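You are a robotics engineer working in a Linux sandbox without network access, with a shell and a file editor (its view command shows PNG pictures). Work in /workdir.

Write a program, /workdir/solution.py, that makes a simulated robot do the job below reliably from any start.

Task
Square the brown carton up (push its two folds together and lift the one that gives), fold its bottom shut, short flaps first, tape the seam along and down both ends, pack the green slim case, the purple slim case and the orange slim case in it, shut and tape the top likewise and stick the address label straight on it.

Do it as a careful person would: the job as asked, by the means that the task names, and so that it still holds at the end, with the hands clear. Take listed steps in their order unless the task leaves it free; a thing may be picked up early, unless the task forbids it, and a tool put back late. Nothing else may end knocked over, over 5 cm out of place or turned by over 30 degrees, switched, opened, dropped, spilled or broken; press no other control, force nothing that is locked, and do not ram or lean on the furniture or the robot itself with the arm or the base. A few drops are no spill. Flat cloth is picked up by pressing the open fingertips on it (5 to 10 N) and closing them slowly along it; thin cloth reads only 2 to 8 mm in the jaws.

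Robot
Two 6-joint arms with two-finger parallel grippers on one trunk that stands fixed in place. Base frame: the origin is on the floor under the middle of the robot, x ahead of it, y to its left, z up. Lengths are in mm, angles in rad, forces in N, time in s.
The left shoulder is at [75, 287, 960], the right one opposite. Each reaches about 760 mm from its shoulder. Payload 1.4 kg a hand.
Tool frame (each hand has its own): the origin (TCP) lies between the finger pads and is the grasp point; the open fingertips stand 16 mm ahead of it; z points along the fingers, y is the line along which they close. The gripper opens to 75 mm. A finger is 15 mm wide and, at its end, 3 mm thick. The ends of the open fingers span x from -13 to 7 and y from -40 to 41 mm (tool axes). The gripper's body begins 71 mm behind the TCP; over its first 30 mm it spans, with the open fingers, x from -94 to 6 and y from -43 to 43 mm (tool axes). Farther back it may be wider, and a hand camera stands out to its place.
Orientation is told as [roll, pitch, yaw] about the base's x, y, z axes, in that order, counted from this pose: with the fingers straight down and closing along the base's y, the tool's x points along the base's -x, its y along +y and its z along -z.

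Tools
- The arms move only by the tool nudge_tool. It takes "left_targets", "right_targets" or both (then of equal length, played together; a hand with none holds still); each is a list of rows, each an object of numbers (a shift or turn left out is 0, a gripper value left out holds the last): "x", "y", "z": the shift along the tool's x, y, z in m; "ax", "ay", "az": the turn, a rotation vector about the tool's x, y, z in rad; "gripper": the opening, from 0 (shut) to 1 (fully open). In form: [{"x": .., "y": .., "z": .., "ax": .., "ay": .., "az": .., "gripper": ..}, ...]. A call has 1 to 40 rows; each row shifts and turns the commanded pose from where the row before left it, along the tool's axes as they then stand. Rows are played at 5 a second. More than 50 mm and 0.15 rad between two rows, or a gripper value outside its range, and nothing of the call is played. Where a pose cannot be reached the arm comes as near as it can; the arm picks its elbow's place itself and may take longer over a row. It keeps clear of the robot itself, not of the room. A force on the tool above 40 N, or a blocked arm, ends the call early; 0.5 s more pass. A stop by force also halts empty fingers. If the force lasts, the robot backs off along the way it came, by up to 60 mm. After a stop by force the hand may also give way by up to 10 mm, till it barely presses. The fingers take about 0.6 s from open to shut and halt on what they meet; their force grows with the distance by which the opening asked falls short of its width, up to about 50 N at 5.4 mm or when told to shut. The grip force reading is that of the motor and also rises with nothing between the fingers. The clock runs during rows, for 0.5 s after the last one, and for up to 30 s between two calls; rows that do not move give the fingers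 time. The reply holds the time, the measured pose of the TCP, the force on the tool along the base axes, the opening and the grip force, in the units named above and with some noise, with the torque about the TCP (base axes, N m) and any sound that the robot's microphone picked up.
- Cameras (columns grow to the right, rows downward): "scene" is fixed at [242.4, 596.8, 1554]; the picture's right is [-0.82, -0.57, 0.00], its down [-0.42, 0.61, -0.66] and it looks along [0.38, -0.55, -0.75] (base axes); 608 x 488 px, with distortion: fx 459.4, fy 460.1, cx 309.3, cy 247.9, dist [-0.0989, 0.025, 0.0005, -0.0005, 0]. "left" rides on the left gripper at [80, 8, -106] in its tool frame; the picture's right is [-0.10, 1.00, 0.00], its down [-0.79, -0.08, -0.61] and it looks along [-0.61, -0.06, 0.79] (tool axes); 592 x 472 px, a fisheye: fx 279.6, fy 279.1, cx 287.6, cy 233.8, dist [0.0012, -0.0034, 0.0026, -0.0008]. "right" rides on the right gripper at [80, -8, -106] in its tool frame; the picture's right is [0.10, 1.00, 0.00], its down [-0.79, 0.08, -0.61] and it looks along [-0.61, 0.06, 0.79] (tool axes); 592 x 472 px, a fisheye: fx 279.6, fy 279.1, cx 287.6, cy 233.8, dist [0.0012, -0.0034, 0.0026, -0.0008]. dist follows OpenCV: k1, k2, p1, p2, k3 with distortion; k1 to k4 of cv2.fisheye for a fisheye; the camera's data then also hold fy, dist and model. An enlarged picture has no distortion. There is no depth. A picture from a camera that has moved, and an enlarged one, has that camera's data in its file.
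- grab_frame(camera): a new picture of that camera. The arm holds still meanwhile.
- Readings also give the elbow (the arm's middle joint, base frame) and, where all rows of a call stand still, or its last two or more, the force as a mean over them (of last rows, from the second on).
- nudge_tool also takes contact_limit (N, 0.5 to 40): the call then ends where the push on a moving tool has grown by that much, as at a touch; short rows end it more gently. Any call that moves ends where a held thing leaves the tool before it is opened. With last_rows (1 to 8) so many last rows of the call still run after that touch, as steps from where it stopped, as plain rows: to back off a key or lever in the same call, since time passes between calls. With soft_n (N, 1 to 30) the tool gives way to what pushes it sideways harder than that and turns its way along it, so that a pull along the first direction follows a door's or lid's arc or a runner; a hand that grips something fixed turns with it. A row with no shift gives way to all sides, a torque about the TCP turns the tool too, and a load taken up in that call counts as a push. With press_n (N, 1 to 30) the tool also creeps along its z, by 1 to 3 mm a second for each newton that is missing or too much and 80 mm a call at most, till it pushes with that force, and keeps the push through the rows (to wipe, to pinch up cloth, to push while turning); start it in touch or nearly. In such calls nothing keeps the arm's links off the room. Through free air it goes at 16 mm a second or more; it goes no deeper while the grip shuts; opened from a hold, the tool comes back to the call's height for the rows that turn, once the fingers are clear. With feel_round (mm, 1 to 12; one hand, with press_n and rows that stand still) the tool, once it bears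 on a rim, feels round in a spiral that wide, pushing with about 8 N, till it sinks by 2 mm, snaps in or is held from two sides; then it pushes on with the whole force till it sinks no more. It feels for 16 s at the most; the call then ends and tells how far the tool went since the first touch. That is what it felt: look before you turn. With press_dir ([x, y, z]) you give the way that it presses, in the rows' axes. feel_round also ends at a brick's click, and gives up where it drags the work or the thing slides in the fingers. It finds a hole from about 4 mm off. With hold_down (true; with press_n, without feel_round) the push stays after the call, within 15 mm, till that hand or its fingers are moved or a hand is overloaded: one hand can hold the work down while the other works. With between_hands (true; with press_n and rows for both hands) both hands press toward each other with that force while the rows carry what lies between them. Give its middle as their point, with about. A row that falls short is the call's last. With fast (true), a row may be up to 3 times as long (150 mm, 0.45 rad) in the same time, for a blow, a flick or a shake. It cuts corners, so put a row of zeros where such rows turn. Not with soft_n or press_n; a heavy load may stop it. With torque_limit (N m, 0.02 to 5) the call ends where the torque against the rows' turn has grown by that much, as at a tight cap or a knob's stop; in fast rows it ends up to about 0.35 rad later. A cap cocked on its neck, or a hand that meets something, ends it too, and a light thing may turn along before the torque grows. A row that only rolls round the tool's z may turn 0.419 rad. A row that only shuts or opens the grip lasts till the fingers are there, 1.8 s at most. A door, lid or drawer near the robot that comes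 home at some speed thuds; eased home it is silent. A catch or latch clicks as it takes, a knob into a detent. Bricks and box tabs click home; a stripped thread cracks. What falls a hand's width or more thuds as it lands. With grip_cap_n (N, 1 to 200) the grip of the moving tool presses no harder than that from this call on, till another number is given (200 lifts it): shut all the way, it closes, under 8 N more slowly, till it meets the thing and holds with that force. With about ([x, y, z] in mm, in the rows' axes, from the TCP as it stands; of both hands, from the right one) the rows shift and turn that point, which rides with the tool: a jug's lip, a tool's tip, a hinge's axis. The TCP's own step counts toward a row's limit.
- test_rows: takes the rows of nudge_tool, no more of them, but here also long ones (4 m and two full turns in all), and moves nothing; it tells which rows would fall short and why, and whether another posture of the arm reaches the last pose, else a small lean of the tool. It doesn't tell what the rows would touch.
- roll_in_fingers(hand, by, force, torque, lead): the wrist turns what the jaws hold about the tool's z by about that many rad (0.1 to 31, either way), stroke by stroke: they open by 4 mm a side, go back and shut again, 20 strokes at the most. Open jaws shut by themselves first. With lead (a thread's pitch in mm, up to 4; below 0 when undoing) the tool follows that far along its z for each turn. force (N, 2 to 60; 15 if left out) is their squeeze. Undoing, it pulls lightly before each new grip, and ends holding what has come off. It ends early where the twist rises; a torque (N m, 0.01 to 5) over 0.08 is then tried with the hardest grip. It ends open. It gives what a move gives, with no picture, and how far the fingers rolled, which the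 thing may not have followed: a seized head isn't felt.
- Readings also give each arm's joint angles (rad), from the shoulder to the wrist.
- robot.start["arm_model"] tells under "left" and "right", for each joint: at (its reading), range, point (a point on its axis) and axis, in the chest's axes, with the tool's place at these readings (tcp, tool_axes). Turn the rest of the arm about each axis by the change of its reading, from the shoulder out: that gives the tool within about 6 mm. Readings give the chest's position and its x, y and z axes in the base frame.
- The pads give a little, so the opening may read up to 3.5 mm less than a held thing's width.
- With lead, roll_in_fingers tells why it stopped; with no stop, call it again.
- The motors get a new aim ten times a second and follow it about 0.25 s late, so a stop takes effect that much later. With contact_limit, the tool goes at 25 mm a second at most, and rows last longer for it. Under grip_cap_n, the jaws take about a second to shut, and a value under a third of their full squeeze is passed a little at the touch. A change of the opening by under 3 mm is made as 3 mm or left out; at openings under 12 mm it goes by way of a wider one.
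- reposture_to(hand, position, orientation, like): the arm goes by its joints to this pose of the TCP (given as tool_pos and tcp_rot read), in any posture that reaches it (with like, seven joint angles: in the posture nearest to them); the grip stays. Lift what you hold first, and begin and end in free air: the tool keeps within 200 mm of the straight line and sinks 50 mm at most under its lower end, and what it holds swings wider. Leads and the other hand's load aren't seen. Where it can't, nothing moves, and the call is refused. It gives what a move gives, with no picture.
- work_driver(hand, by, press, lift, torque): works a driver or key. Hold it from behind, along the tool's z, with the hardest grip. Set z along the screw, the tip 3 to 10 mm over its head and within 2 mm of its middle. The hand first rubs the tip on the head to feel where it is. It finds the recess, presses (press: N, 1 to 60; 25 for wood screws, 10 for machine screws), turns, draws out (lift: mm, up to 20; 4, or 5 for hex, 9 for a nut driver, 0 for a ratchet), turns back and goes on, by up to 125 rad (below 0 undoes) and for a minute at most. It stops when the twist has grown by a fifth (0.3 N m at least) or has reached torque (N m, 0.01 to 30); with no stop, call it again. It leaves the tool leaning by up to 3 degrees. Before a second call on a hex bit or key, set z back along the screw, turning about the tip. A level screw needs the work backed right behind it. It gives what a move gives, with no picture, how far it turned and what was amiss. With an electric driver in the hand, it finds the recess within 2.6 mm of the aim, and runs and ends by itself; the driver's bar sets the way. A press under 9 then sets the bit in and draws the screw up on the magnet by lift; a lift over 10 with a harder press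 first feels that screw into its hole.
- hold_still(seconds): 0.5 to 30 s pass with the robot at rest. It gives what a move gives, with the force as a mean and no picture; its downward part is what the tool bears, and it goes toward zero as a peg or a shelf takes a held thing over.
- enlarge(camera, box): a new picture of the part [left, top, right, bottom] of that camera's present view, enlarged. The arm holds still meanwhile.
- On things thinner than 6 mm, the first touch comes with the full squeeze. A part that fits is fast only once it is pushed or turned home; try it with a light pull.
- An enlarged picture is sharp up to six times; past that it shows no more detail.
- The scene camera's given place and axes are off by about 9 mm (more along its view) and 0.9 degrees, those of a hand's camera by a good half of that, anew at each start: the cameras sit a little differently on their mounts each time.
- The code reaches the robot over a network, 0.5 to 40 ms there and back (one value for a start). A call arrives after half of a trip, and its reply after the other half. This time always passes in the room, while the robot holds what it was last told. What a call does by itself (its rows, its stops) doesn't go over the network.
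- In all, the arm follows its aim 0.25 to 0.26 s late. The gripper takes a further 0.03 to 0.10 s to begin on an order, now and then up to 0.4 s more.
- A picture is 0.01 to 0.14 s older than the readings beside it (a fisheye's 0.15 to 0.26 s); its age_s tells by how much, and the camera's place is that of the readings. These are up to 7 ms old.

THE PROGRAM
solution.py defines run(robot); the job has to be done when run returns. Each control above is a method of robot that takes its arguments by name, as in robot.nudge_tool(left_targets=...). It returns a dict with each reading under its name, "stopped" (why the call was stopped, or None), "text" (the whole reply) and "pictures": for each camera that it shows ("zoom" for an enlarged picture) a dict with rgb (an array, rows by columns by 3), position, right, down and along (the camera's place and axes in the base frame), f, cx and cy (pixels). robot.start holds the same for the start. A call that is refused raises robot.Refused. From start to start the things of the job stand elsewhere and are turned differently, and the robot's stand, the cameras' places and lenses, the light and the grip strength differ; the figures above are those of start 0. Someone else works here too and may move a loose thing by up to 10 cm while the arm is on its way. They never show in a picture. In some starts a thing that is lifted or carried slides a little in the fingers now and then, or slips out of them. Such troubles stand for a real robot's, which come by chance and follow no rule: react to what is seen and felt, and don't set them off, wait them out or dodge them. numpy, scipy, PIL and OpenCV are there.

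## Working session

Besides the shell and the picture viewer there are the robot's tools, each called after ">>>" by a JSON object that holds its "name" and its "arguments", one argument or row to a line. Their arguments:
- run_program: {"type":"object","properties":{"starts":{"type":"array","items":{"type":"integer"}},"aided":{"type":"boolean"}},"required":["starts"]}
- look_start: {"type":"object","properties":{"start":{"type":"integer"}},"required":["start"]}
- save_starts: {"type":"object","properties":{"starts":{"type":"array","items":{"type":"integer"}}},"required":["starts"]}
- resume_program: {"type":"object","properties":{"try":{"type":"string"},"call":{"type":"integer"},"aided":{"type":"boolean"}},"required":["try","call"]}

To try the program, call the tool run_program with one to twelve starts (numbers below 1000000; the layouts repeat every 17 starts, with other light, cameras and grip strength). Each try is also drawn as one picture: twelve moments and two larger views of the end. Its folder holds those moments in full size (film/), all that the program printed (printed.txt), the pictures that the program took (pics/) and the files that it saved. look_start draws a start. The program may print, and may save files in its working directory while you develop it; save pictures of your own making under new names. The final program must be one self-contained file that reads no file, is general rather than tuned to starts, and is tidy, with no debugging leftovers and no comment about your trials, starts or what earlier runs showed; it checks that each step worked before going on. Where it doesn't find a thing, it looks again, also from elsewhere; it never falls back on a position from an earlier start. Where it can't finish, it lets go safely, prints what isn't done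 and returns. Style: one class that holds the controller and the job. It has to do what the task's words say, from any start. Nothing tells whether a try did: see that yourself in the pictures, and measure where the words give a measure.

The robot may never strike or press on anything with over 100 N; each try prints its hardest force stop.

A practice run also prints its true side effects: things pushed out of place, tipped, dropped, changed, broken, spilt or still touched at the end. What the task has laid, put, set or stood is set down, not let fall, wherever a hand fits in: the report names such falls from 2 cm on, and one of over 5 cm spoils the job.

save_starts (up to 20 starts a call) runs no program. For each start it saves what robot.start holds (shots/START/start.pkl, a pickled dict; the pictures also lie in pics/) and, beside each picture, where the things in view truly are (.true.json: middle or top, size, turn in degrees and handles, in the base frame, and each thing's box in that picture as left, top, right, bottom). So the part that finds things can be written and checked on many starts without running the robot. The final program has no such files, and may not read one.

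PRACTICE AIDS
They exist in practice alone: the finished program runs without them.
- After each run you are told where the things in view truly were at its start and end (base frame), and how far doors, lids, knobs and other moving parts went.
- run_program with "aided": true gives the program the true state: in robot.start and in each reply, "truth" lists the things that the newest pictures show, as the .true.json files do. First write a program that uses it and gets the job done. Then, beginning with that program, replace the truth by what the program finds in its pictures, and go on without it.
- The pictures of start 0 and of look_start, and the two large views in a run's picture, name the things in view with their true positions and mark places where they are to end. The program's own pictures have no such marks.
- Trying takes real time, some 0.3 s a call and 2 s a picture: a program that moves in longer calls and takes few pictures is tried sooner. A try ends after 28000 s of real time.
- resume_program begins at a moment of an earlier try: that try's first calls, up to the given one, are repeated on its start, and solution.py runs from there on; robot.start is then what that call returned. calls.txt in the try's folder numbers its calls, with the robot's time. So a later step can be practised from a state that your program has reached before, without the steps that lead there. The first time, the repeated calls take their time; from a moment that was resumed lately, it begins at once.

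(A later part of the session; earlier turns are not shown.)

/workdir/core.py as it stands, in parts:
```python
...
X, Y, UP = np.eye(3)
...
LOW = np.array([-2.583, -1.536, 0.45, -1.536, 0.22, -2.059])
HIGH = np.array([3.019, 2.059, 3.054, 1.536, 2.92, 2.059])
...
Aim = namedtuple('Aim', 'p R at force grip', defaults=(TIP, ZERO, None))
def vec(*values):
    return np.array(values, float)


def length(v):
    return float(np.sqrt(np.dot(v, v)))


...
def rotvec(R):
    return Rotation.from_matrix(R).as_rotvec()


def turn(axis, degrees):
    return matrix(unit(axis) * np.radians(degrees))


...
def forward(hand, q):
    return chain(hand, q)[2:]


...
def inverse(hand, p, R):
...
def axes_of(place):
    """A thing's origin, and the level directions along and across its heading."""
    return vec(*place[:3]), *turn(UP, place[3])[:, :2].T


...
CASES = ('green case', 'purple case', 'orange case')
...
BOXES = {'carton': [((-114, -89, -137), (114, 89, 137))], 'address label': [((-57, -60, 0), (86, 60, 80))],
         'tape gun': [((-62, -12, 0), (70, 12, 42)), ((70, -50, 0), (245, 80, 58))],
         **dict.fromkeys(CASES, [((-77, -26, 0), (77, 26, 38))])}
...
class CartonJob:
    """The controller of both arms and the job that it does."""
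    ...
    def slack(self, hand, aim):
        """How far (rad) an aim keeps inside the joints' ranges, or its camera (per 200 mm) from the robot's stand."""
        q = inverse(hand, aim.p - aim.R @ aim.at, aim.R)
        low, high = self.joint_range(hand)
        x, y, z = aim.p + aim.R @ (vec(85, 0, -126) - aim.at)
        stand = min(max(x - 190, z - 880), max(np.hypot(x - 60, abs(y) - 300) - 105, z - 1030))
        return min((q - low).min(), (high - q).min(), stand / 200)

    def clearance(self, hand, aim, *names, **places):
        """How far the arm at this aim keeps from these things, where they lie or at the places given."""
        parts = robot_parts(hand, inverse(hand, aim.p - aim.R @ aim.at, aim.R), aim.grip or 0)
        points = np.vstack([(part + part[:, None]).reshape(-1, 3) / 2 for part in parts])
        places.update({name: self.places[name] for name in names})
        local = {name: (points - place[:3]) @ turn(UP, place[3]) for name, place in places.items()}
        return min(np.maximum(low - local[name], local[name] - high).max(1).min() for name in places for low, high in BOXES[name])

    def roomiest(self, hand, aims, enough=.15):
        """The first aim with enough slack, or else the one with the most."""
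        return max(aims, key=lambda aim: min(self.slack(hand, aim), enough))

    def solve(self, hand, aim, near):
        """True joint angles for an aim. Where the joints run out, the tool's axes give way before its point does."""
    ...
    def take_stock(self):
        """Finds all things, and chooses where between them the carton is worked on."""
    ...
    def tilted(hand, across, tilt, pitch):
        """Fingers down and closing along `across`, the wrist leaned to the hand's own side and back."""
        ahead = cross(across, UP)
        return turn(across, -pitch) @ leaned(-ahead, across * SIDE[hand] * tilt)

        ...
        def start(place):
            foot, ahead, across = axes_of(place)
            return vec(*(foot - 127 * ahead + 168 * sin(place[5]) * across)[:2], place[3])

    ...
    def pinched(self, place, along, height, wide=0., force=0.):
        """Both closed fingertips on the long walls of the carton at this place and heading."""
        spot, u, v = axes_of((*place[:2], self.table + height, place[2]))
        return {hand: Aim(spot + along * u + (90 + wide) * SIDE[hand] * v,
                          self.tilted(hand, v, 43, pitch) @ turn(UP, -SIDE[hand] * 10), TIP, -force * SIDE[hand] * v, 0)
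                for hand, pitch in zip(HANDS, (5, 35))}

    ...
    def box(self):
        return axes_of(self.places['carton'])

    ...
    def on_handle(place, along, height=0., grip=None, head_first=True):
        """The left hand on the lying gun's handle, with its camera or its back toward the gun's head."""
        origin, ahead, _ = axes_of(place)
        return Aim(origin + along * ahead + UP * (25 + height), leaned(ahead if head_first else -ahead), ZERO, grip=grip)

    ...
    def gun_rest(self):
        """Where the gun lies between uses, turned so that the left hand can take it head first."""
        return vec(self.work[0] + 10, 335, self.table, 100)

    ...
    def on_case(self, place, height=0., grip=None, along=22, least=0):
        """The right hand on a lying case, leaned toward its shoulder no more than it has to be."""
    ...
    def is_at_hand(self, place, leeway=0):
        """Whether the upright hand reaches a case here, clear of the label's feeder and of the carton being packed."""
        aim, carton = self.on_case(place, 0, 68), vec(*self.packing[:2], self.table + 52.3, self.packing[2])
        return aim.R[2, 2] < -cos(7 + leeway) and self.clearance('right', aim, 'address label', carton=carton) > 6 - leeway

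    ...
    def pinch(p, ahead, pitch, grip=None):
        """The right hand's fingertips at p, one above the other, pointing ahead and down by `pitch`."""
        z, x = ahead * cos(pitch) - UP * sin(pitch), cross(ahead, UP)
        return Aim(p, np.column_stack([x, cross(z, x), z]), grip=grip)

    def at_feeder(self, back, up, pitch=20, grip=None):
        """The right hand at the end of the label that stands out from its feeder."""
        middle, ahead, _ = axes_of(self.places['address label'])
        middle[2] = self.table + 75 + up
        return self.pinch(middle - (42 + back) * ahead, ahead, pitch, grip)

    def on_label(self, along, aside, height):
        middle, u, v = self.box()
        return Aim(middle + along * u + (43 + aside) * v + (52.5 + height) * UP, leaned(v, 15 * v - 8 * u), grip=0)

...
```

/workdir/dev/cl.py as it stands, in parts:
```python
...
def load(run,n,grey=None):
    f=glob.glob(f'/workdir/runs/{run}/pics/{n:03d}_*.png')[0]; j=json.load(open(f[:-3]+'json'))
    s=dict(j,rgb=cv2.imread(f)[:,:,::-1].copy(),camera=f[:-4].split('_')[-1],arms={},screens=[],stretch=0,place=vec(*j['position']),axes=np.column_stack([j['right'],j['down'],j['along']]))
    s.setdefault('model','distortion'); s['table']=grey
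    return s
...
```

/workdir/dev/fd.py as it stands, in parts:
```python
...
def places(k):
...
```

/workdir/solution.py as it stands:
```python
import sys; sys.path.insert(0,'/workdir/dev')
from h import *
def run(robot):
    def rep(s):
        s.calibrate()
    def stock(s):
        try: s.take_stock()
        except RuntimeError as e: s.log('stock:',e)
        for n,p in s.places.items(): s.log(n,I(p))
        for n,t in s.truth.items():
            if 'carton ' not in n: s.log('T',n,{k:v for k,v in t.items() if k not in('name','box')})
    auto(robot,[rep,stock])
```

```bash
cd /workdir; cp dev/clean129.py solution.py; for s in 8 25 42; do cut -c1-260 runs/131_start$s/log.txt; grep spot runs/131_start$s/trace.txt; done; grep feeder runs/058_start4/log.txt | head -3; ls runs/131_start8 | tr '\n' ' '
```

```text
CK 59 calibrate TRUE [278,304,747,14] B l0 r-0 f0 b0 sq2 T l0 r-0 f0 b t93
CK 59 rep TRUE [278,304,747,14] B l0 r-0 f0 b0 sq2 T l0 r-0 f0 b t93
spot tape gun None  q0.49
spot tape gun None  q-0.01
spot tape gun None  q-0.00
spot tape gun None  q0.49
spot tape gun None  q0.49
spot tape gun None  q-1.00
spot tape gun None  q-0.01
spot tape gun None  q0.49
spot tape gun None  q0.49
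spot tape gun None  q-1.00
spot tape gun None  q-0.00
spot tape gun None  q0.49
spot tape gun None  q0.49
spot tape gun None  q-1.00
spot tape gun None  q0.00
spot tape gun None  q0.49
ERR #77 the tape gun was not found ['take_stock:953', 'find:910'] TRUE [278,304,747,14] B l0 r-0 f0 b0 sq2 T l0 r-0 f0 b
stock: the tape gun was not found
flat carton [284,295,741,15]
T brown carton {'centre': [258.0, 387.0, 742.0], 'size': [220.0, 101.0, 4.0], 'yaw': -76.0, 'tilt': 0, 'foot_top_z': [740.0, 743.0]}
T green slim case {'centre': [320.0, -18.0, 759.0], 'size': [154.0, 52.0, 38.0], 'yaw': -43.0, 'tilt': 0, 'foot_top_z': [740.0, 778.0]}
T purple slim case {'centre': [402.0, 20.0, 759.0], 'size': [154.0, 52.0, 38.0], 'yaw': -39.0, 'tilt': 0, 'foot_top_z': [740.0, 778.0]}
T orange slim case {'centre': [565.0, 44.0, 759.0], 'size': [154.0, 52.0, 38.0], 'yaw': 174.0, 'tilt': 0, 'foot_top_z': [740.0, 778.0]}
T address label {'centre': [470.0, 218.0, 815.0], 'size': [76.0, 114.0, 0.0], 'yaw': -76.0, 'tilt': 0, 'foot_top_z': [814.0, 816.0]}
T leaflet {'centre': [490.0, 528.0, 873.0], 'size': [420.0, 193.0, 265.0], 'yaw': -46.0, 'tilt': 0, 'foot_top_z': [740.0, 1005.0]}
T red tape gun {'centre': [19.0, 613.0, 769.0], 'size': [307.0, 125.0, 58.0], 'yaw': 50.0, 'tilt': 0, 'foot_top_z': [740.0, 798.0], 'handles': [[-29.0, 530.0, 769.0]]}
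T label feeder {'centre': [496.0, 224.0, 777.0], 'size': [120.0, 118.0, 75.0], 'yaw': -76.0, 'tilt': 0, 'foot_top_z': [740.0, 815.0]}
CK 77 stock TRUE [278,304,747,14] B l0 r-0 f0 b0 sq2 T l0 r-0 f0 b t145
spot flat carton [284,295,741,15] d[5,-9,1] q0.60
CK 59 calibrate TRUE [278,304,747,14] B l0 r-0 f0 b0 sq2 T l0 r-0 f0 b t92
CK 59 rep TRUE [278,304,747,14] B l0 r-0 f0 b0 sq2 T l0 r-0 f0 b t92
ERR #62 the table has no free room to work on the carton ['take_stock:963'] TRUE [278,304,747,14] B l0 r-0 f0 b0 sq2 T l0 r-0 f0 b
stock: the table has no free room to work on the carton
flat carton [281,299,740,15]
tape gun [61,670,740,93]
address label [465,207,740,10]
green case [307,-22,741,-47]
purple case [390,12,740,-42]
orange case [555,30,736,-9]
T brown carton {'centre': [258.0, 387.0, 742.0], 'size': [220.0, 101.0, 4.0], 'yaw': -76.0, 'tilt': 0, 'foot_top_z': [740.0, 743.0]}
T green slim case {'centre': [320.0, -18.0, 759.0], 'size': [154.0, 52.0, 38.0], 'yaw': -43.0, 'tilt': 0, 'foot_top_z': [740.0, 778.0]}
T purple slim case {'centre': [402.0, 20.0, 759.0], 'size': [154.0, 52.0, 38.0], 'yaw': -39.0, 'tilt': 0, 'foot_top_z': [740.0, 778.0]}
T orange slim case {'centre': [565.0, 44.0, 759.0], 'size': [154.0, 52.0, 38.0], 'yaw': 174.0, 'tilt': 0, 'foot_top_z': [740.0, 778.0]}
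T address label {'centre': [470.0, 218.0, 815.0], 'size': [76.0, 114.0, 0.0], 'yaw': -76.0, 'tilt': 0, 'foot_top_z': [814.0, 816.0]}
T label feeder {'centre': [496.0, 224.0, 777.0], 'size': [120.0, 118.0, 75.0], 'yaw': -76.0, 'tilt': 0, 'foot_top_z': [740.0, 815.0]}
T leaflet {'centre': [490.0, 528.0, 873.0], 'size': [420.0, 193.0, 265.0], 'yaw': -46.0, 'tilt': 0, 'foot_top_z': [740.0, 1005.0]}
T red tape gun {'centre': [19.0, 613.0, 769.0], 'size': [307.0, 125.0, 58.0], 'yaw': 50.0, 'tilt': 0, 'foot_top_z': [740.0, 798.0], 'handles': [[-29.0, 530.0, 769.0]]}
CK 62 stock TRUE [278,304,747,14] B l0 r-0 f0 b0 sq2 T l0 r-0 f0 b t92
spot flat carton [281,299,740,15] d[3,-6,1] q0.53
spot tape gun [61,670,740,93] d[88,137,43] q0.80
spot address label [465,207,740,10] d[-5,-11,-4] q0.88
spot green case [307,-22,741,-47] d[-13,-4,-4] q0.74
spot purple case [390,12,740,-42] d[-12,-8,-3] q0.86
spot orange case [555,30,736,-9] d[-10,-14,-3] q0.71
CK 59 calibrate TRUE [278,304,747,14] B l0 r-0 f0 b0 sq2 T l0 r-0 f0 b t93
CK 59 rep TRUE [278,304,747,14] B l0 r-0 f0 b0 sq2 T l0 r-0 f0 b t93
spot tape gun None  q-0.42
spot tape gun None  q-0.02
spot tape gun None  q-0.00
spot tape gun None  q-0.42
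spot tape gun None  q-0.42
spot tape gun None  q-0.00
spot tape gun None  q-0.01
spot tape gun None  q-0.42
spot tape gun None  q-0.42
spot tape gun None  q-1.00
spot tape gun None  q-0.00
spot tape gun None  q-0.42
spot tape gun None  q-0.43
spot tape gun None  q-1.00
spot tape gun None  q-0.00
spot tape gun None  q-0.43
ERR #77 the tape gun was not found ['take_stock:953', 'find:910'] TRUE [278,304,747,14] B l0 r-0 f0 b0 sq2 T l0 r-0 f0 b
stock: the tape gun was not found
flat carton [292,298,739,15]
T green slim case {'centre': [320.0, -18.0, 759.0], 'size': [154.0, 52.0, 38.0], 'yaw': -43.0, 'tilt': 0, 'foot_top_z': [740.0, 778.0]}
T purple slim case {'centre': [402.0, 20.0, 759.0], 'size': [154.0, 52.0, 38.0], 'yaw': -39.0, 'tilt': 0, 'foot_top_z': [740.0, 778.0]}
T orange slim case {'centre': [565.0, 44.0, 759.0], 'size': [154.0, 52.0, 38.0], 'yaw': 174.0, 'tilt': 0, 'foot_top_z': [740.0, 778.0]}
T address label {'centre': [470.0, 218.0, 815.0], 'size': [76.0, 114.0, 0.0], 'yaw': -76.0, 'tilt': 0, 'foot_top_z': [814.0, 816.0]}
T leaflet {'centre': [490.0, 528.0, 873.0], 'size': [420.0, 193.0, 265.0], 'yaw': -46.0, 'tilt': 0, 'foot_top_z': [740.0, 1005.0]}
T red tape gun {'centre': [19.0, 613.0, 769.0], 'size': [307.0, 125.0, 58.0], 'yaw': 50.0, 'tilt': 0, 'foot_top_z': [740.0, 798.0], 'handles': [[-29.0, 530.0, 769.0]]}
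T label feeder {'centre': [496.0, 224.0, 777.0], 'size': [120.0, 118.0, 75.0], 'yaw': -76.0, 'tilt': 0, 'foot_top_z': [740.0, 815.0]}
T brown carton {'centre': [258.0, 387.0, 742.0], 'size': [220.0, 101.0, 4.0], 'yaw': -76.0, 'tilt': 0, 'foot_top_z': [740.0, 743.0]}
CK 77 stock TRUE [278,304,747,14] B l0 r-0 f0 b0 sq2 T l0 r-0 f0 b t147
spot flat carton [292,298,739,15] d[13,-6,1] q0.63
['green slim case', 'purple slim case', 'orange slim case', 'address label', 'red tape gun', 'label feeder', 'leaflet']
['green slim case', 'purple slim case', 'orange slim case', 'address label', 'red tape gun', 'label feeder', 'leaflet']
calls.txt ck59.pk ck77.pk core_used.py film film.png log.txt p060_left.pkl p060_left.png p061_right.pkl p061_right.png p062_scene.pkl p062_scene.png p065_left.pkl p065_left.png p066_right.pkl p066_right.png p067_scene.pkl p067_scene.png p069_left.pkl p069_left.png p070_right.pkl p070_right.png p071_scene.pkl p071_scene.png p073_left.pkl p073_left.png p074_right.pkl p074_right.png p075_scene.pkl p075_scene.png pics printed.txt solution.py trace.txt 
```

```bash
cd /workdir; cat > /tmp/dist.py <<'E'
import sys,json,glob,pickle; sys.path.insert(0,'/workdir')
from core import *
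L={}
for k in range(17):
    T={}
    for d in glob.glob('/workdir/shots/*'):
        if int(d.split('/')[-1])%17==k:
            for f in glob.glob(d+'/pics/*.true.json'):
                for t in json.load(open(f))['things']: T.setdefault(t['name'],t)
    need=('red tape gun','leaflet','brown carton','address label')
    for f in sorted(glob.glob('/workdir/runs/*_start*/ck*.pk')):
        if all(n in T for n in need): break
        if int(f.split('/')[-2].split('start')[1])%17==k:
            d=pickle.load(open(f,'rb'))
            if d['reading']['clock']<160:
                for n,t in d.get('truth',{}).items(): T.setdefault(n,t)
    def P(n,off=(0,0,0),dy=0):
        if n not in T: return None
        t=T[n]; c=vec(*t['centre'])+turn(UP,t['yaw'])@vec(*off); return [int(c[0]),int(c[1]),int((t['yaw']+dy+90)%180-90)]
    L[k]=dict(flat=P('brown carton',(85,0,0),90),gun=P('red tape gun',(-91,-16,0),-10),label=P('address label',dy=90),leaf=P('leaflet',dy=90),cases=[P(c+' slim case') for c in('green','purple','orange')])
    print(k,L[k])
pickle.dump(L,open('/workdir/dev/layouts.pk','wb'))
E
python3 /tmp/dist.py
```

```text
Traceback (most recent call last):
  File "/tmp/dist.py", line 14, in <module>
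    d=pickle.load(open(f,'rb'))
ModuleNotFoundError: No module named 'core_used'
```

```bash
cd /workdir; sed -i "s/^from core import \*/from core import *\nimport core; sys.modules['core_used']=core/" /tmp/dist.py; sed -i "s/d=pickle.load(open(f,'rb'))/try: d=pickle.load(open(f,'rb'))\n            except Exception: continue/" /tmp/dist.py; python3 /tmp/dist.py
```

```text
0 {'flat': [535, 150, 0], 'gun': [482, 452, 0], 'label': [705, -180, 0], 'leaf': [904, 150, 0], 'cases': [[399, -202, -61], [501, -175, -90], [604, -195, 71]]}
1 {'flat': [455, 112, 4], 'gun': [425, 398, 8], 'label': [542, -197, -29], 'leaf': [734, 108, 1], 'cases': [[240, -240, -87], [324, -247, -86], [419, -191, -74]]}
2 {'flat': [390, 143, 24], 'gun': [345, 485, -13], 'label': [542, -159, -17], 'leaf': [690, 188, 6], 'cases': [[278, -229, -87], [351, -175, -90], [428, -169, 81]]}
3 {'flat': [476, 51, 7], 'gun': [427, 348, 4], 'label': [720, -280, 2], 'leaf': [841, 68, 0], 'cases': [[365, -257, -88], [467, -264, -88], [626, -216, -81]]}
4 {'flat': [435, 150, 0], 'gun': [382, 452, 0], 'label': [605, -180, 0], 'leaf': [804, 150, 0], 'cases': [[317, -175, -90], [401, -175, -90], [485, -175, -90]]}
5 {'flat': [477, 156, -8], 'gun': [407, 469, 6], 'label': [595, -196, 34], 'leaf': [746, 139, -7], 'cases': [[329, -151, 89], [409, -195, 88], [487, -153, -88]]}
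6 {'flat': [503, 103, -7], 'gun': [359, 450, 9], 'label': [666, -165, -25], 'leaf': [785, 234, -4], 'cases': [[299, -258, 76], [405, -214, -85], [536, -206, 75]]}
7 {'flat': [421, 128, -5], 'gun': [332, 402, 0], 'label': [555, -230, 0], 'leaf': [754, 100, 0], 'cases': [[267, -225, -90], [351, -225, -90], [435, -225, -90]]}
8 {'flat': [278, 304, 14], 'gun': [-27, 533, 40], 'label': [470, 218, 14], 'leaf': [490, 528, 44], 'cases': [[320, -18, -43], [402, 20, -39], [565, 44, -6]]}
9 {'flat': [481, 80, -27], 'gun': [511, 419, 6], 'label': [727, -215, -21], 'leaf': [840, 95, 5], 'cases': [[353, -253, 84], [445, -263, -79], [582, -227, -90]]}
10 {'flat': [470, 88, -23], 'gun': [524, 414, 9], 'label': [625, -260, 7], 'leaf': [816, 94, 8], 'cases': [[377, -252, -86], [458, -203, -85], [538, -222, -88]]}
11 {'flat': [535, 149, -18], 'gun': [432, 452, 0], 'label': [655, -180, 0], 'leaf': [854, 150, 0], 'cases': [[343, -229, 73], [451, -175, -90], [535, -175, -90]]}
12 {'flat': [495, 126, 17], 'gun': [414, 454, 9], 'label': [651, -179, 40], 'leaf': [795, 239, 4], 'cases': [[318, -255, 87], [437, -316, 59], [492, -133, 26]]}
13 {'flat': [510, 146, -11], 'gun': [545, 461, 6], 'label': [626, -148, 0], 'leaf': [807, 158, -14], 'cases': [[343, -290, -83], [433, -161, -79], [541, -141, -85]]}
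14 {'flat': [455, 92, -12], 'gun': [442, 377, 7], 'label': [629, -176, 18], 'leaf': [864, 106, 0], 'cases': [[363, -171, 84], [458, -237, -85], [533, -243, -90]]}
15 {'flat': [427, 157, -13], 'gun': [430, 459, 7], 'label': [625, -177, -24], 'leaf': [822, 137, -1], 'cases': [[306, -162, 82], [440, -188, 8], [641, 48, -72]]}
16 {'flat': [485, 100, 0], 'gun': [432, 402, 0], 'label': [655, -230, 0], 'leaf': [854, 100, 0], 'cases': [[367, -225, -90], [451, -225, -90], [535, -225, -90]]}
```

```bash
cd /workdir; cat > dev/mc.py <<'E'
"""reach and clearance of the first aims of each step, on made-up layouts"""
import sys,pickle; sys.path.insert(0,'/workdir')
from core import *
np.set_printoptions(precision=2,suppress=True,linewidth=200)
class R: start=pickle.load(open('/workdir/shots/4/start.pkl','rb')); Refused=Exception
J=CartonJob(R); J.table=740.; J.work=vec(400,70,24); J.packing=vec(385,30,0)
def miss(hand,aim):
    q=J.solve(hand,aim,np.clip(inverse(hand,aim.p-aim.R@aim.at,aim.R),LOW,HIGH)); p,Rr=forward(hand,q)
    return length(p+Rr@aim.at-aim.p),np.degrees(length(rotvec(Rr@aim.R.T)))
print('LABEL pick: worst (mm,deg) over hover/pinch/peel; columns heading -50..50')
for x in (500,560,640,720,780):
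    for y in (-120,-200,-300,-340):
        o=[]
        for h in range(-50,51,20):
            J.places['address label']=vec(x,y,740,h)
            m=np.array([miss('right',J.at_feeder(*a)) for a in ((35,8,25),(0,0),(0,12))]).max(0); m2=np.array([miss('right',J.at_feeder(*a)) for a in ((40,60,45),(25,130,30))]).max(0)
            o.append('%2.0f/%2.0f(%2.0f)'%(*m,m2[1]))
        print(x,y,' '.join(o))
print('GUN take (back toward head), columns heading -30..30')
for x in (280,340,450,550,600):
    for y in (330,420,520):
        o=[]
        for h in (-30,-15,0,15,30):
            pl=vec(x,y,740,h); goal=J.gun_rest()
            al=max((20,0,-20,-40),key=lambda al:min(.1,*(J.slack('left',J.on_handle(e,al,35,head_first=False)) for e in(pl,goal))))
            m=np.array([miss('left',J.on_handle(pl,al,z,head_first=False)) for z in (35,0)]).max(0); o.append('%2.0f/%2.0f s%5.2f'%(*m,J.slack('left',J.on_handle(pl,al,0,head_first=False))))
        print(x,y,' | '.join(o))
print('FLAT tips, columns heading -35..35')
for x in (360,400,480,560,600):
    for y in (30,110,190):
        o=[]
        for h in (-35,-20,0,20,35):
            mid,ahead,across=axes_of(vec(x,y,750,h)); w=[]
            for hand,off in(('left',160),('right',-60)):
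                a=J.roomiest(hand,[Aim(mid+across*off-ahead*35,J.tilted(hand,across,20,p),grip=0) for p in range(18,-20,-3)]); w.append('%2.0f/%2.0f'%miss(hand,a)+('!' if J.slack(hand,a)<0 else ' '))
            o.append(''.join(w))
        print(x,y,' | '.join(o))
print('CASE: H at hand, d drawn, X not reachable, s stand/joints; columns heading -90..60')
J.places['address label']=vec(900,-400,740,0)
for x in (210,250,330,450,560,660,720):
    o=[]
    for y in (-360,-280,-200,-130,50):
        t=''
        for h in range(-90,61,30):
            pl=vec(x,y,740,h); a=J.on_case(pl,0,68); d=J.on_case(pl,22,0,0,16)
            t+=('H' if J.slack('right',a)>-.02 else 's') if J.is_at_hand(pl) else 'd' if miss('right',d)[0]<5 else 'X'
        o.append(t)
    print(x,o)
E
python3 dev/mc.py
```

```text
LABEL pick: worst (mm,deg) over hover/pinch/peel; columns heading -50..50
500 -120  0/ 1( 5)  0/ 0( 0)  0/ 0( 0)  0/ 0( 0)  0/ 0( 0)  0/ 0( 4)
500 -200  0/ 0( 0)  0/ 0( 0)  0/ 0( 0)  0/ 1( 0)  0/ 1( 0)  0/ 8(15)
500 -300  0/ 0( 0)  0/ 0( 0)  0/ 0( 0)  0/ 3( 0)  0/ 2( 8)  1/18(29)
500 -340  0/ 0( 0)  0/ 0( 0)  0/ 1( 0)  0/ 3( 0)  0/ 6(13)  1/22(34)
560 -120  0/ 5( 8)  0/ 0( 0)  0/ 0( 0)  0/ 0( 0)  0/ 0( 0)  0/ 0( 5)
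560 -200  0/ 0( 0)  0/ 0( 0)  0/ 0( 0)  0/ 0( 0)  0/ 0( 0)  0/ 6(15)
560 -300  0/ 0( 0)  0/ 0( 0)  0/ 0( 0)  0/ 0( 0)  0/ 0( 6)  0/16(27)
560 -340  0/ 0( 0)  0/ 0( 0)  0/ 0( 0)  0/ 0( 0)  0/ 3(11)  0/19(31)
640 -120  1/12(16)  0/ 0( 0)  0/ 0( 0)  0/ 0( 0)  0/ 0( 0)  0/ 0( 7)
640 -200  0/ 1( 6)  0/ 0( 0)  0/ 0( 0)  0/ 0( 0)  0/ 0( 0)  0/ 5(15)
640 -300  0/ 0( 0)  0/ 0( 0)  0/ 0( 0)  0/ 0( 0)  0/ 0( 4)  0/13(24)
640 -340  0/ 0( 0)  0/ 0( 0)  0/ 0( 0)  0/ 0( 0)  0/ 0( 8)  0/16(28)
720 -120  2/23(28)  0/ 1( 9)  0/ 0( 0)  0/ 0( 0)  0/ 0( 0)  0/ 0( 8)
720 -200  1/12(18)  0/ 0( 0)  0/ 0( 0)  0/ 0( 0)  0/ 0( 0)  0/ 5(14)
720 -300  0/ 1( 9)  0/ 0( 0)  0/ 0( 0)  0/ 0( 0)  0/ 0( 3)  0/11(23)
720 -340  0/ 0( 6)  0/ 0( 0)  0/ 0( 0)  0/ 0( 0)  0/ 0( 7)  0/13(26)
780 -120  4/38(40)  1/15(20)  0/ 0( 3)  0/ 0( 0)  0/ 0( 0)  0/ 0( 8)
780 -200  2/26(30)  0/ 4(11)  0/ 0( 0)  0/ 0( 0)  0/ 0( 0)  0/ 4(14)
780 -300  1/15(21)  0/ 0( 3)  0/ 0( 0)  0/ 0( 0)  0/ 0( 2)  0/10(22)
780 -340  1/12(18)  0/ 0( 0)  0/ 0( 0)  0/ 0( 0)  0/ 0( 6)  0/12(25)
GUN take (back toward head), columns heading -30..30
280 330  0/ 0 s 0.17 |  0/ 0 s 0.14 |  0/ 0 s 0.12 |  0/ 0 s 0.14 |  0/ 0 s 0.17
280 420  0/ 0 s 0.17 |  0/ 0 s 0.14 |  0/ 0 s 0.12 |  0/ 0 s 0.14 |  0/ 0 s 0.17
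280 520  0/ 0 s 0.17 |  0/ 0 s 0.14 |  0/ 0 s 0.12 |  0/ 0 s 0.14 |  0/ 0 s 0.17
340 330  0/ 0 s 0.47 |  0/ 0 s 0.44 |  0/ 0 s 0.42 |  0/ 0 s 0.44 |  0/ 0 s 0.47
340 420  0/ 0 s 0.47 |  0/ 0 s 0.44 |  0/ 0 s 0.42 |  0/ 0 s 0.44 |  0/ 0 s 0.47
340 520  0/ 0 s 0.47 |  0/ 0 s 0.44 |  0/ 0 s 0.42 |  0/ 0 s 0.44 |  0/ 0 s 0.47
450 330  0/ 0 s 0.67 |  0/ 0 s 0.65 |  0/ 0 s 0.64 |  0/ 0 s 0.64 |  0/ 0 s 0.65
450 420  0/ 0 s 0.64 |  0/ 0 s 0.61 |  0/ 0 s 0.58 |  0/ 0 s 0.57 |  0/ 0 s 0.58
450 520  0/ 0 s 0.53 |  0/ 0 s 0.47 |  0/ 0 s 0.42 |  0/ 0 s 0.36 |  0/ 0 s 0.34
550 330  0/ 0 s 0.35 |  0/ 0 s 0.31 |  0/ 0 s 0.30 |  0/ 0 s 0.30 |  0/ 0 s 0.33
550 420  0/ 0 s 0.40 |  0/ 0 s 0.39 |  0/ 0 s 0.39 |  0/ 0 s 0.38 |  0/ 0 s 0.39
550 520  1/12 s-0.25 |  1/14 s-0.25 |  1/16 s-0.25 |  1/17 s-0.25 |  1/17 s-0.25
600 330  1/16 s-0.25 |  1/18 s-0.25 |  1/18 s-0.25 |  1/18 s-0.25 |  1/17 s-0.25
600 420  1/18 s-0.25 |  1/20 s-0.25 |  1/21 s-0.25 |  1/21 s-0.25 |  1/21 s-0.25
600 520  1/23 s-0.25 |  2/25 s-0.25 |  2/27 s-0.25 |  2/28 s-0.25 |  2/28 s-0.25
FLAT tips, columns heading -35..35
360 30  0/ 0  0/ 0  |  0/ 0  0/ 0  |  0/ 0  0/ 0  |  0/ 0  0/ 0  |  0/ 0  0/ 0 
360 110  0/ 0  0/ 0  |  0/ 0  0/ 0  |  0/ 0  0/ 0  |  0/ 0  0/ 0  |  0/ 0  0/ 0 
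360 190  0/ 0  0/ 0  |  0/ 0  0/ 0  |  0/ 0  0/ 0  |  0/ 0  0/ 0  |  0/ 0  0/ 0 
400 30  0/ 0  0/ 0  |  0/ 0  0/ 0  |  0/ 0  0/ 0  |  0/ 0  0/ 0  |  0/ 0  0/ 0 
400 110  0/ 0  0/ 0  |  0/ 0  0/ 0  |  0/ 0  0/ 0  |  0/ 0  0/ 0  |  0/ 0  0/ 0 
400 190  0/ 0  0/ 0  |  0/ 0  0/ 0  |  0/ 0  0/ 0  |  0/ 0  0/ 0  |  0/ 0  0/ 0 
480 30  0/ 0  0/ 0  |  0/ 0  0/ 0  |  0/ 0  0/ 0  |  0/ 0  0/ 0  |  0/ 0  0/ 0 
480 110  0/ 0  0/ 0  |  0/ 0  0/ 0  |  0/ 0  0/ 0  |  0/ 0  0/ 0  |  0/ 0  0/ 0 
480 190  0/ 0  0/ 0  |  0/ 0  0/ 0  |  0/ 0  0/ 0  |  0/ 0  0/ 0  |  0/ 0  0/ 5!
560 30  1/11! 0/ 0  |  0/ 0  0/ 0  |  0/ 0  0/ 0  |  0/ 0  0/ 0  |  0/ 0  0/ 5!
560 110  1/12! 0/ 0  |  0/ 0  0/ 0  |  0/ 0  0/ 0  |  0/ 0  0/ 3! |  0/ 0  1/11!
560 190  1/15! 0/ 3! |  0/ 2! 0/ 1! |  0/ 0  0/ 4! |  0/ 0  1/12! |  0/ 0  1/20!
600 30  1/20! 0/ 0  |  0/ 6! 0/ 0  |  0/ 0  0/ 0  |  0/ 0  0/ 4! |  0/ 0  1/13!
600 110  1/20! 0/ 0  |  0/ 7! 0/ 0  |  0/ 0  0/ 2! |  0/ 0  1/11! |  0/ 0  1/19!
600 190  1/23! 1/ 9! |  1/10! 1/ 8! |  0/ 0  1/12! |  0/ 0  1/20! |  0/ 0  2/29!
CASE: H at hand, d drawn, X not reachable, s stand/joints; columns heading -90..60
210 ['HdssHH', 'HHdssH', 'HHHHss', 'dddddd', 'dddddd']
250 ['HdsHHH', 'HHdsHH', 'HHdHHH', 'dddddd', 'dddddd']
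330 ['HdHHHH', 'HHdHHH', 'HHdHHH', 'dddddd', 'dddddd']
450 ['HdHHHH', 'HdHHHH', 'HHdHHH', 'dddHdd', 'dddddd']
560 ['HdHHHH', 'HdHHHH', 'HHdHHH', 'dHdHHH', 'dddddd']
660 ['dddddd', 'dddddd', 'dddddd', 'dddddd', 'dddddd']
720 ['dddddd', 'dddddd', 'dddddd', 'dddddd', 'dddXXX']
```

```bash
cd /workdir; cat > dev/mc2.py <<'E'
import sys,pickle; sys.path.insert(0,'/workdir')
from core import *
import core
np.set_printoptions(precision=2,suppress=True,linewidth=200)
class R: start=pickle.load(open('/workdir/shots/4/start.pkl','rb')); Refused=Exception
J=CartonJob(R); J.table=740.
core.BOXES['shut carton']=[((-114,-89,-53),(114,89,53))]
L=pickle.load(open('/workdir/dev/layouts.pk','rb'))
def stock(l):
    P={'flat carton':l['flat'],'tape gun':l['gun'],'address label':l['label'],**dict(zip(CASES,l['cases']))}
    J.looks=lambda *a:None; J.find=lambda n,**k:J.places.__setitem__(n,vec(*P[n][:2],740,P[n][2])); J.places.clear()
    J.take_stock()
def miss(hand,aim):
    q=J.solve(hand,aim,np.clip(inverse(hand,aim.p-aim.R@aim.at,aim.R),LOW,HIGH)); p,Rr=forward(hand,q)
    return length(p+Rr@aim.at-aim.p),np.degrees(length(rotvec(Rr@aim.R.T)))
def cl(w): return min(J.clearance('right',J.at_feeder(*a),**{'shut carton':vec(*w[:2],792.3,w[2])}) for a in ((35,8,25,30),(0,0,20,30)))
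if __name__=='__main__':
    for k,l in L.items():
        if k==8: continue
        stock(l); print(k,'work',J.work.round(),'packing',J.packing.round(),'room',np.round(J.room),'label',l['label'],'clear %.0f'%cl(J.work))
    print('label clearance, carton at work (385,y,23) for y=110,150,190; columns heading -45..15')
    for x in (520,580,660):
        for y in (-200,-150,-110,-60,0):
            o=[]
            for h in (-45,-30,-15,0,15):
                J.places['address label']=vec(x,y,740,h); o.append('/'.join('%3.0f'%cl((385,yy,23)) for yy in(110,150,190)))
            print(x,y,' | '.join(o))
    print('label laying / shove reach with the carton further left')
    for w in ((385,110,23),(385,150,23),(385,190,23),(440,150,28),(440,190,28)):
        J.places['carton']=vec(w[0],w[1],792.3,w[2],90,90,90,90,90); m,u,v=J.box()
        A=[('right',J.pinch(m-(42+b)*u+43*v+(52.5+h)*UP,u,30)) for b,h in((0,95),(0,14),(40,16),(50,60))]+[('left',J.on_label(*a)) for a in((120,-40,125),(35,30,70),(35,0,0),(-45,26,0),(45,-26,0))]+list(J.pinched(vec(*w),0,72).items())
        print(w,' '.join('%s%.2f'%(h[0],J.slack(h,a)) for h,a in A))
E
python3 dev/mc2.py
```

```text
0 work [440.  65.  28.] packing [415.  15.   0.] room [-98. 431.] label [705, -180, 0] clear 50
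1 work [385.  65.  23.] packing [385.  15.   0.] room [-112.  368.] label [542, -197, -29] clear -9
2 work [385.  65.  23.] packing [385.  27.   0.] room [-85. 434.] label [542, -159, -17] clear -20
3 work [418.  65.  26.] packing [393.  15.   0.] room [-130.  323.] label [720, -280, 2] clear 133
4 work [391.  65.  24.] packing [385.  15.   0.] room [-98. 431.] label [605, -180, 0] clear 34
5 work [402.  68.  25.] packing [385.  38.   0.] room [-74. 442.] label [595, -196, 34] clear 143
6 work [385.  65.  23.] packing [385.  15.   0.] room [-127.  419.] label [666, -165, -25] clear 1
7 work [385.  65.  23.] packing [385.  15.   0.] room [-130.  381.] label [555, -230, 0] clear 65
9 work [385.  65.  23.] packing [385.  15.   0.] room [-130.  392.] label [727, -215, -21] clear 54
10 work [385.  65.  23.] packing [385.  15.   0.] room [-125.  383.] label [625, -260, 7] clear 126
11 work [398.  65.  24.] packing [385.  15.   0.] room [-98. 431.] label [655, -180, 0] clear 52
12 work [388.  65.  23.] packing [385.  33.   0.] room [-79. 423.] label [651, -179, 40] clear 166
13 work [409.  65.  25.] packing [385.  49.   0.] room [-63. 434.] label [626, -148, 0] clear 16
14 work [385.  65.  23.] packing [385.  19.   0.] room [-93. 349.] label [629, -176, 18] clear 104
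15 work [385. 100.  23.] packing [385.  29.   0.] room [-83. 431.] label [625, -177, -24] clear 15
16 work [440.  65.  28.] packing [415.  15.   0.] room [-130.  381.] label [655, -230, 0] clear 66
label clearance, carton at work (385,y,23) for y=110,150,190; columns heading -45..15
520 -200  -0/ 20/ 29 |   3/ 24/ 49 |  30/ 49/ 86 |  64/ 99/136 | 125/160/195
520 -150 -12/ -2/  6 | -16/  3/ 25 |   8/ 20/ 50 |  27/ 62/ 88 |  75/111/148
520 -110 -27/-18/-14 | -27/-10/  3 | -22/  8/ 24 |   2/ 29/ 61 |  41/ 74/109
520 -60 -38/-32/-32 | -43/-27/-17 | -39/-24/ -1 | -30/ -7/ 30 |  -0/ 35/ 65
520 0 -41/-43/-43 | -44/-44/-37 | -44/-44/-35 | -44/-40/-21 | -44/-17/ 17
580 -200   8/ 22/ 53 |  16/ 38/ 74 |  37/ 74/110 |  88/124/161 | 138/173/210
580 -150  -4/  3/ 24 |  -8/ 15/ 30 |   7/ 28/ 63 |  39/ 76/112 | 100/137/174
580 -110 -15/ -1/  3 | -18/ -7/ 15 |  -6/  8/ 29 |  12/ 38/ 74 |  61/ 98/135
580 -60 -26/-11/-11 | -27/-22/ -6 | -30/-14/  9 | -17/ 11/ 32 |  17/ 49/ 86
580 0 -35/-28/-28 | -38/-35/-26 | -42/-39/-22 | -44/-27/ -3 | -29/  3/ 33
660 -200  21/ 48/ 85 |  33/ 70/107 |  70/107/143 | 119/156/193 | 162/194/225
660 -150  -1/ 21/ 44 |   9/ 24/ 60 |  27/ 59/ 96 |  72/109/146 | 128/165/201
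660 -110  -5/  7/ 25 |  -9/  9/ 24 |   6/ 28/ 58 |  34/ 71/107 |  95/132/168
660 -60  -5/ -1/ 10 | -22/ -8/  3 | -19/  3/ 25 |   9/ 30/ 60 |  46/ 83/120
660 0 -21/ -4/ -1 | -22/-17/ -8 | -27/-19/ -6 | -24/ -7/ 15 |  -2/ 29/ 62
label laying / shove reach with the carton further left
(385, 110, 23) r0.55 r0.30 r0.26 r0.48 l0.26 l0.65 l0.74 l0.39 l0.83 l0.20 r0.60
(385, 150, 23) r0.54 r0.30 r0.26 r0.47 l0.28 l0.64 l0.74 l0.39 l0.83 l0.20 r0.65
(385, 190, 23) r0.52 r0.30 r0.26 r0.47 l0.29 l0.62 l0.74 l0.39 l0.83 l0.20 r0.70
(440, 150, 28) r0.65 r0.62 r0.45 r0.48 l0.10 l0.61 l0.86 l0.53 l0.81 l0.42 r0.56
(440, 190, 28) r0.65 r0.62 r0.45 r0.48 l0.13 l0.60 l0.86 l0.53 l0.82 l0.42 r0.60
```

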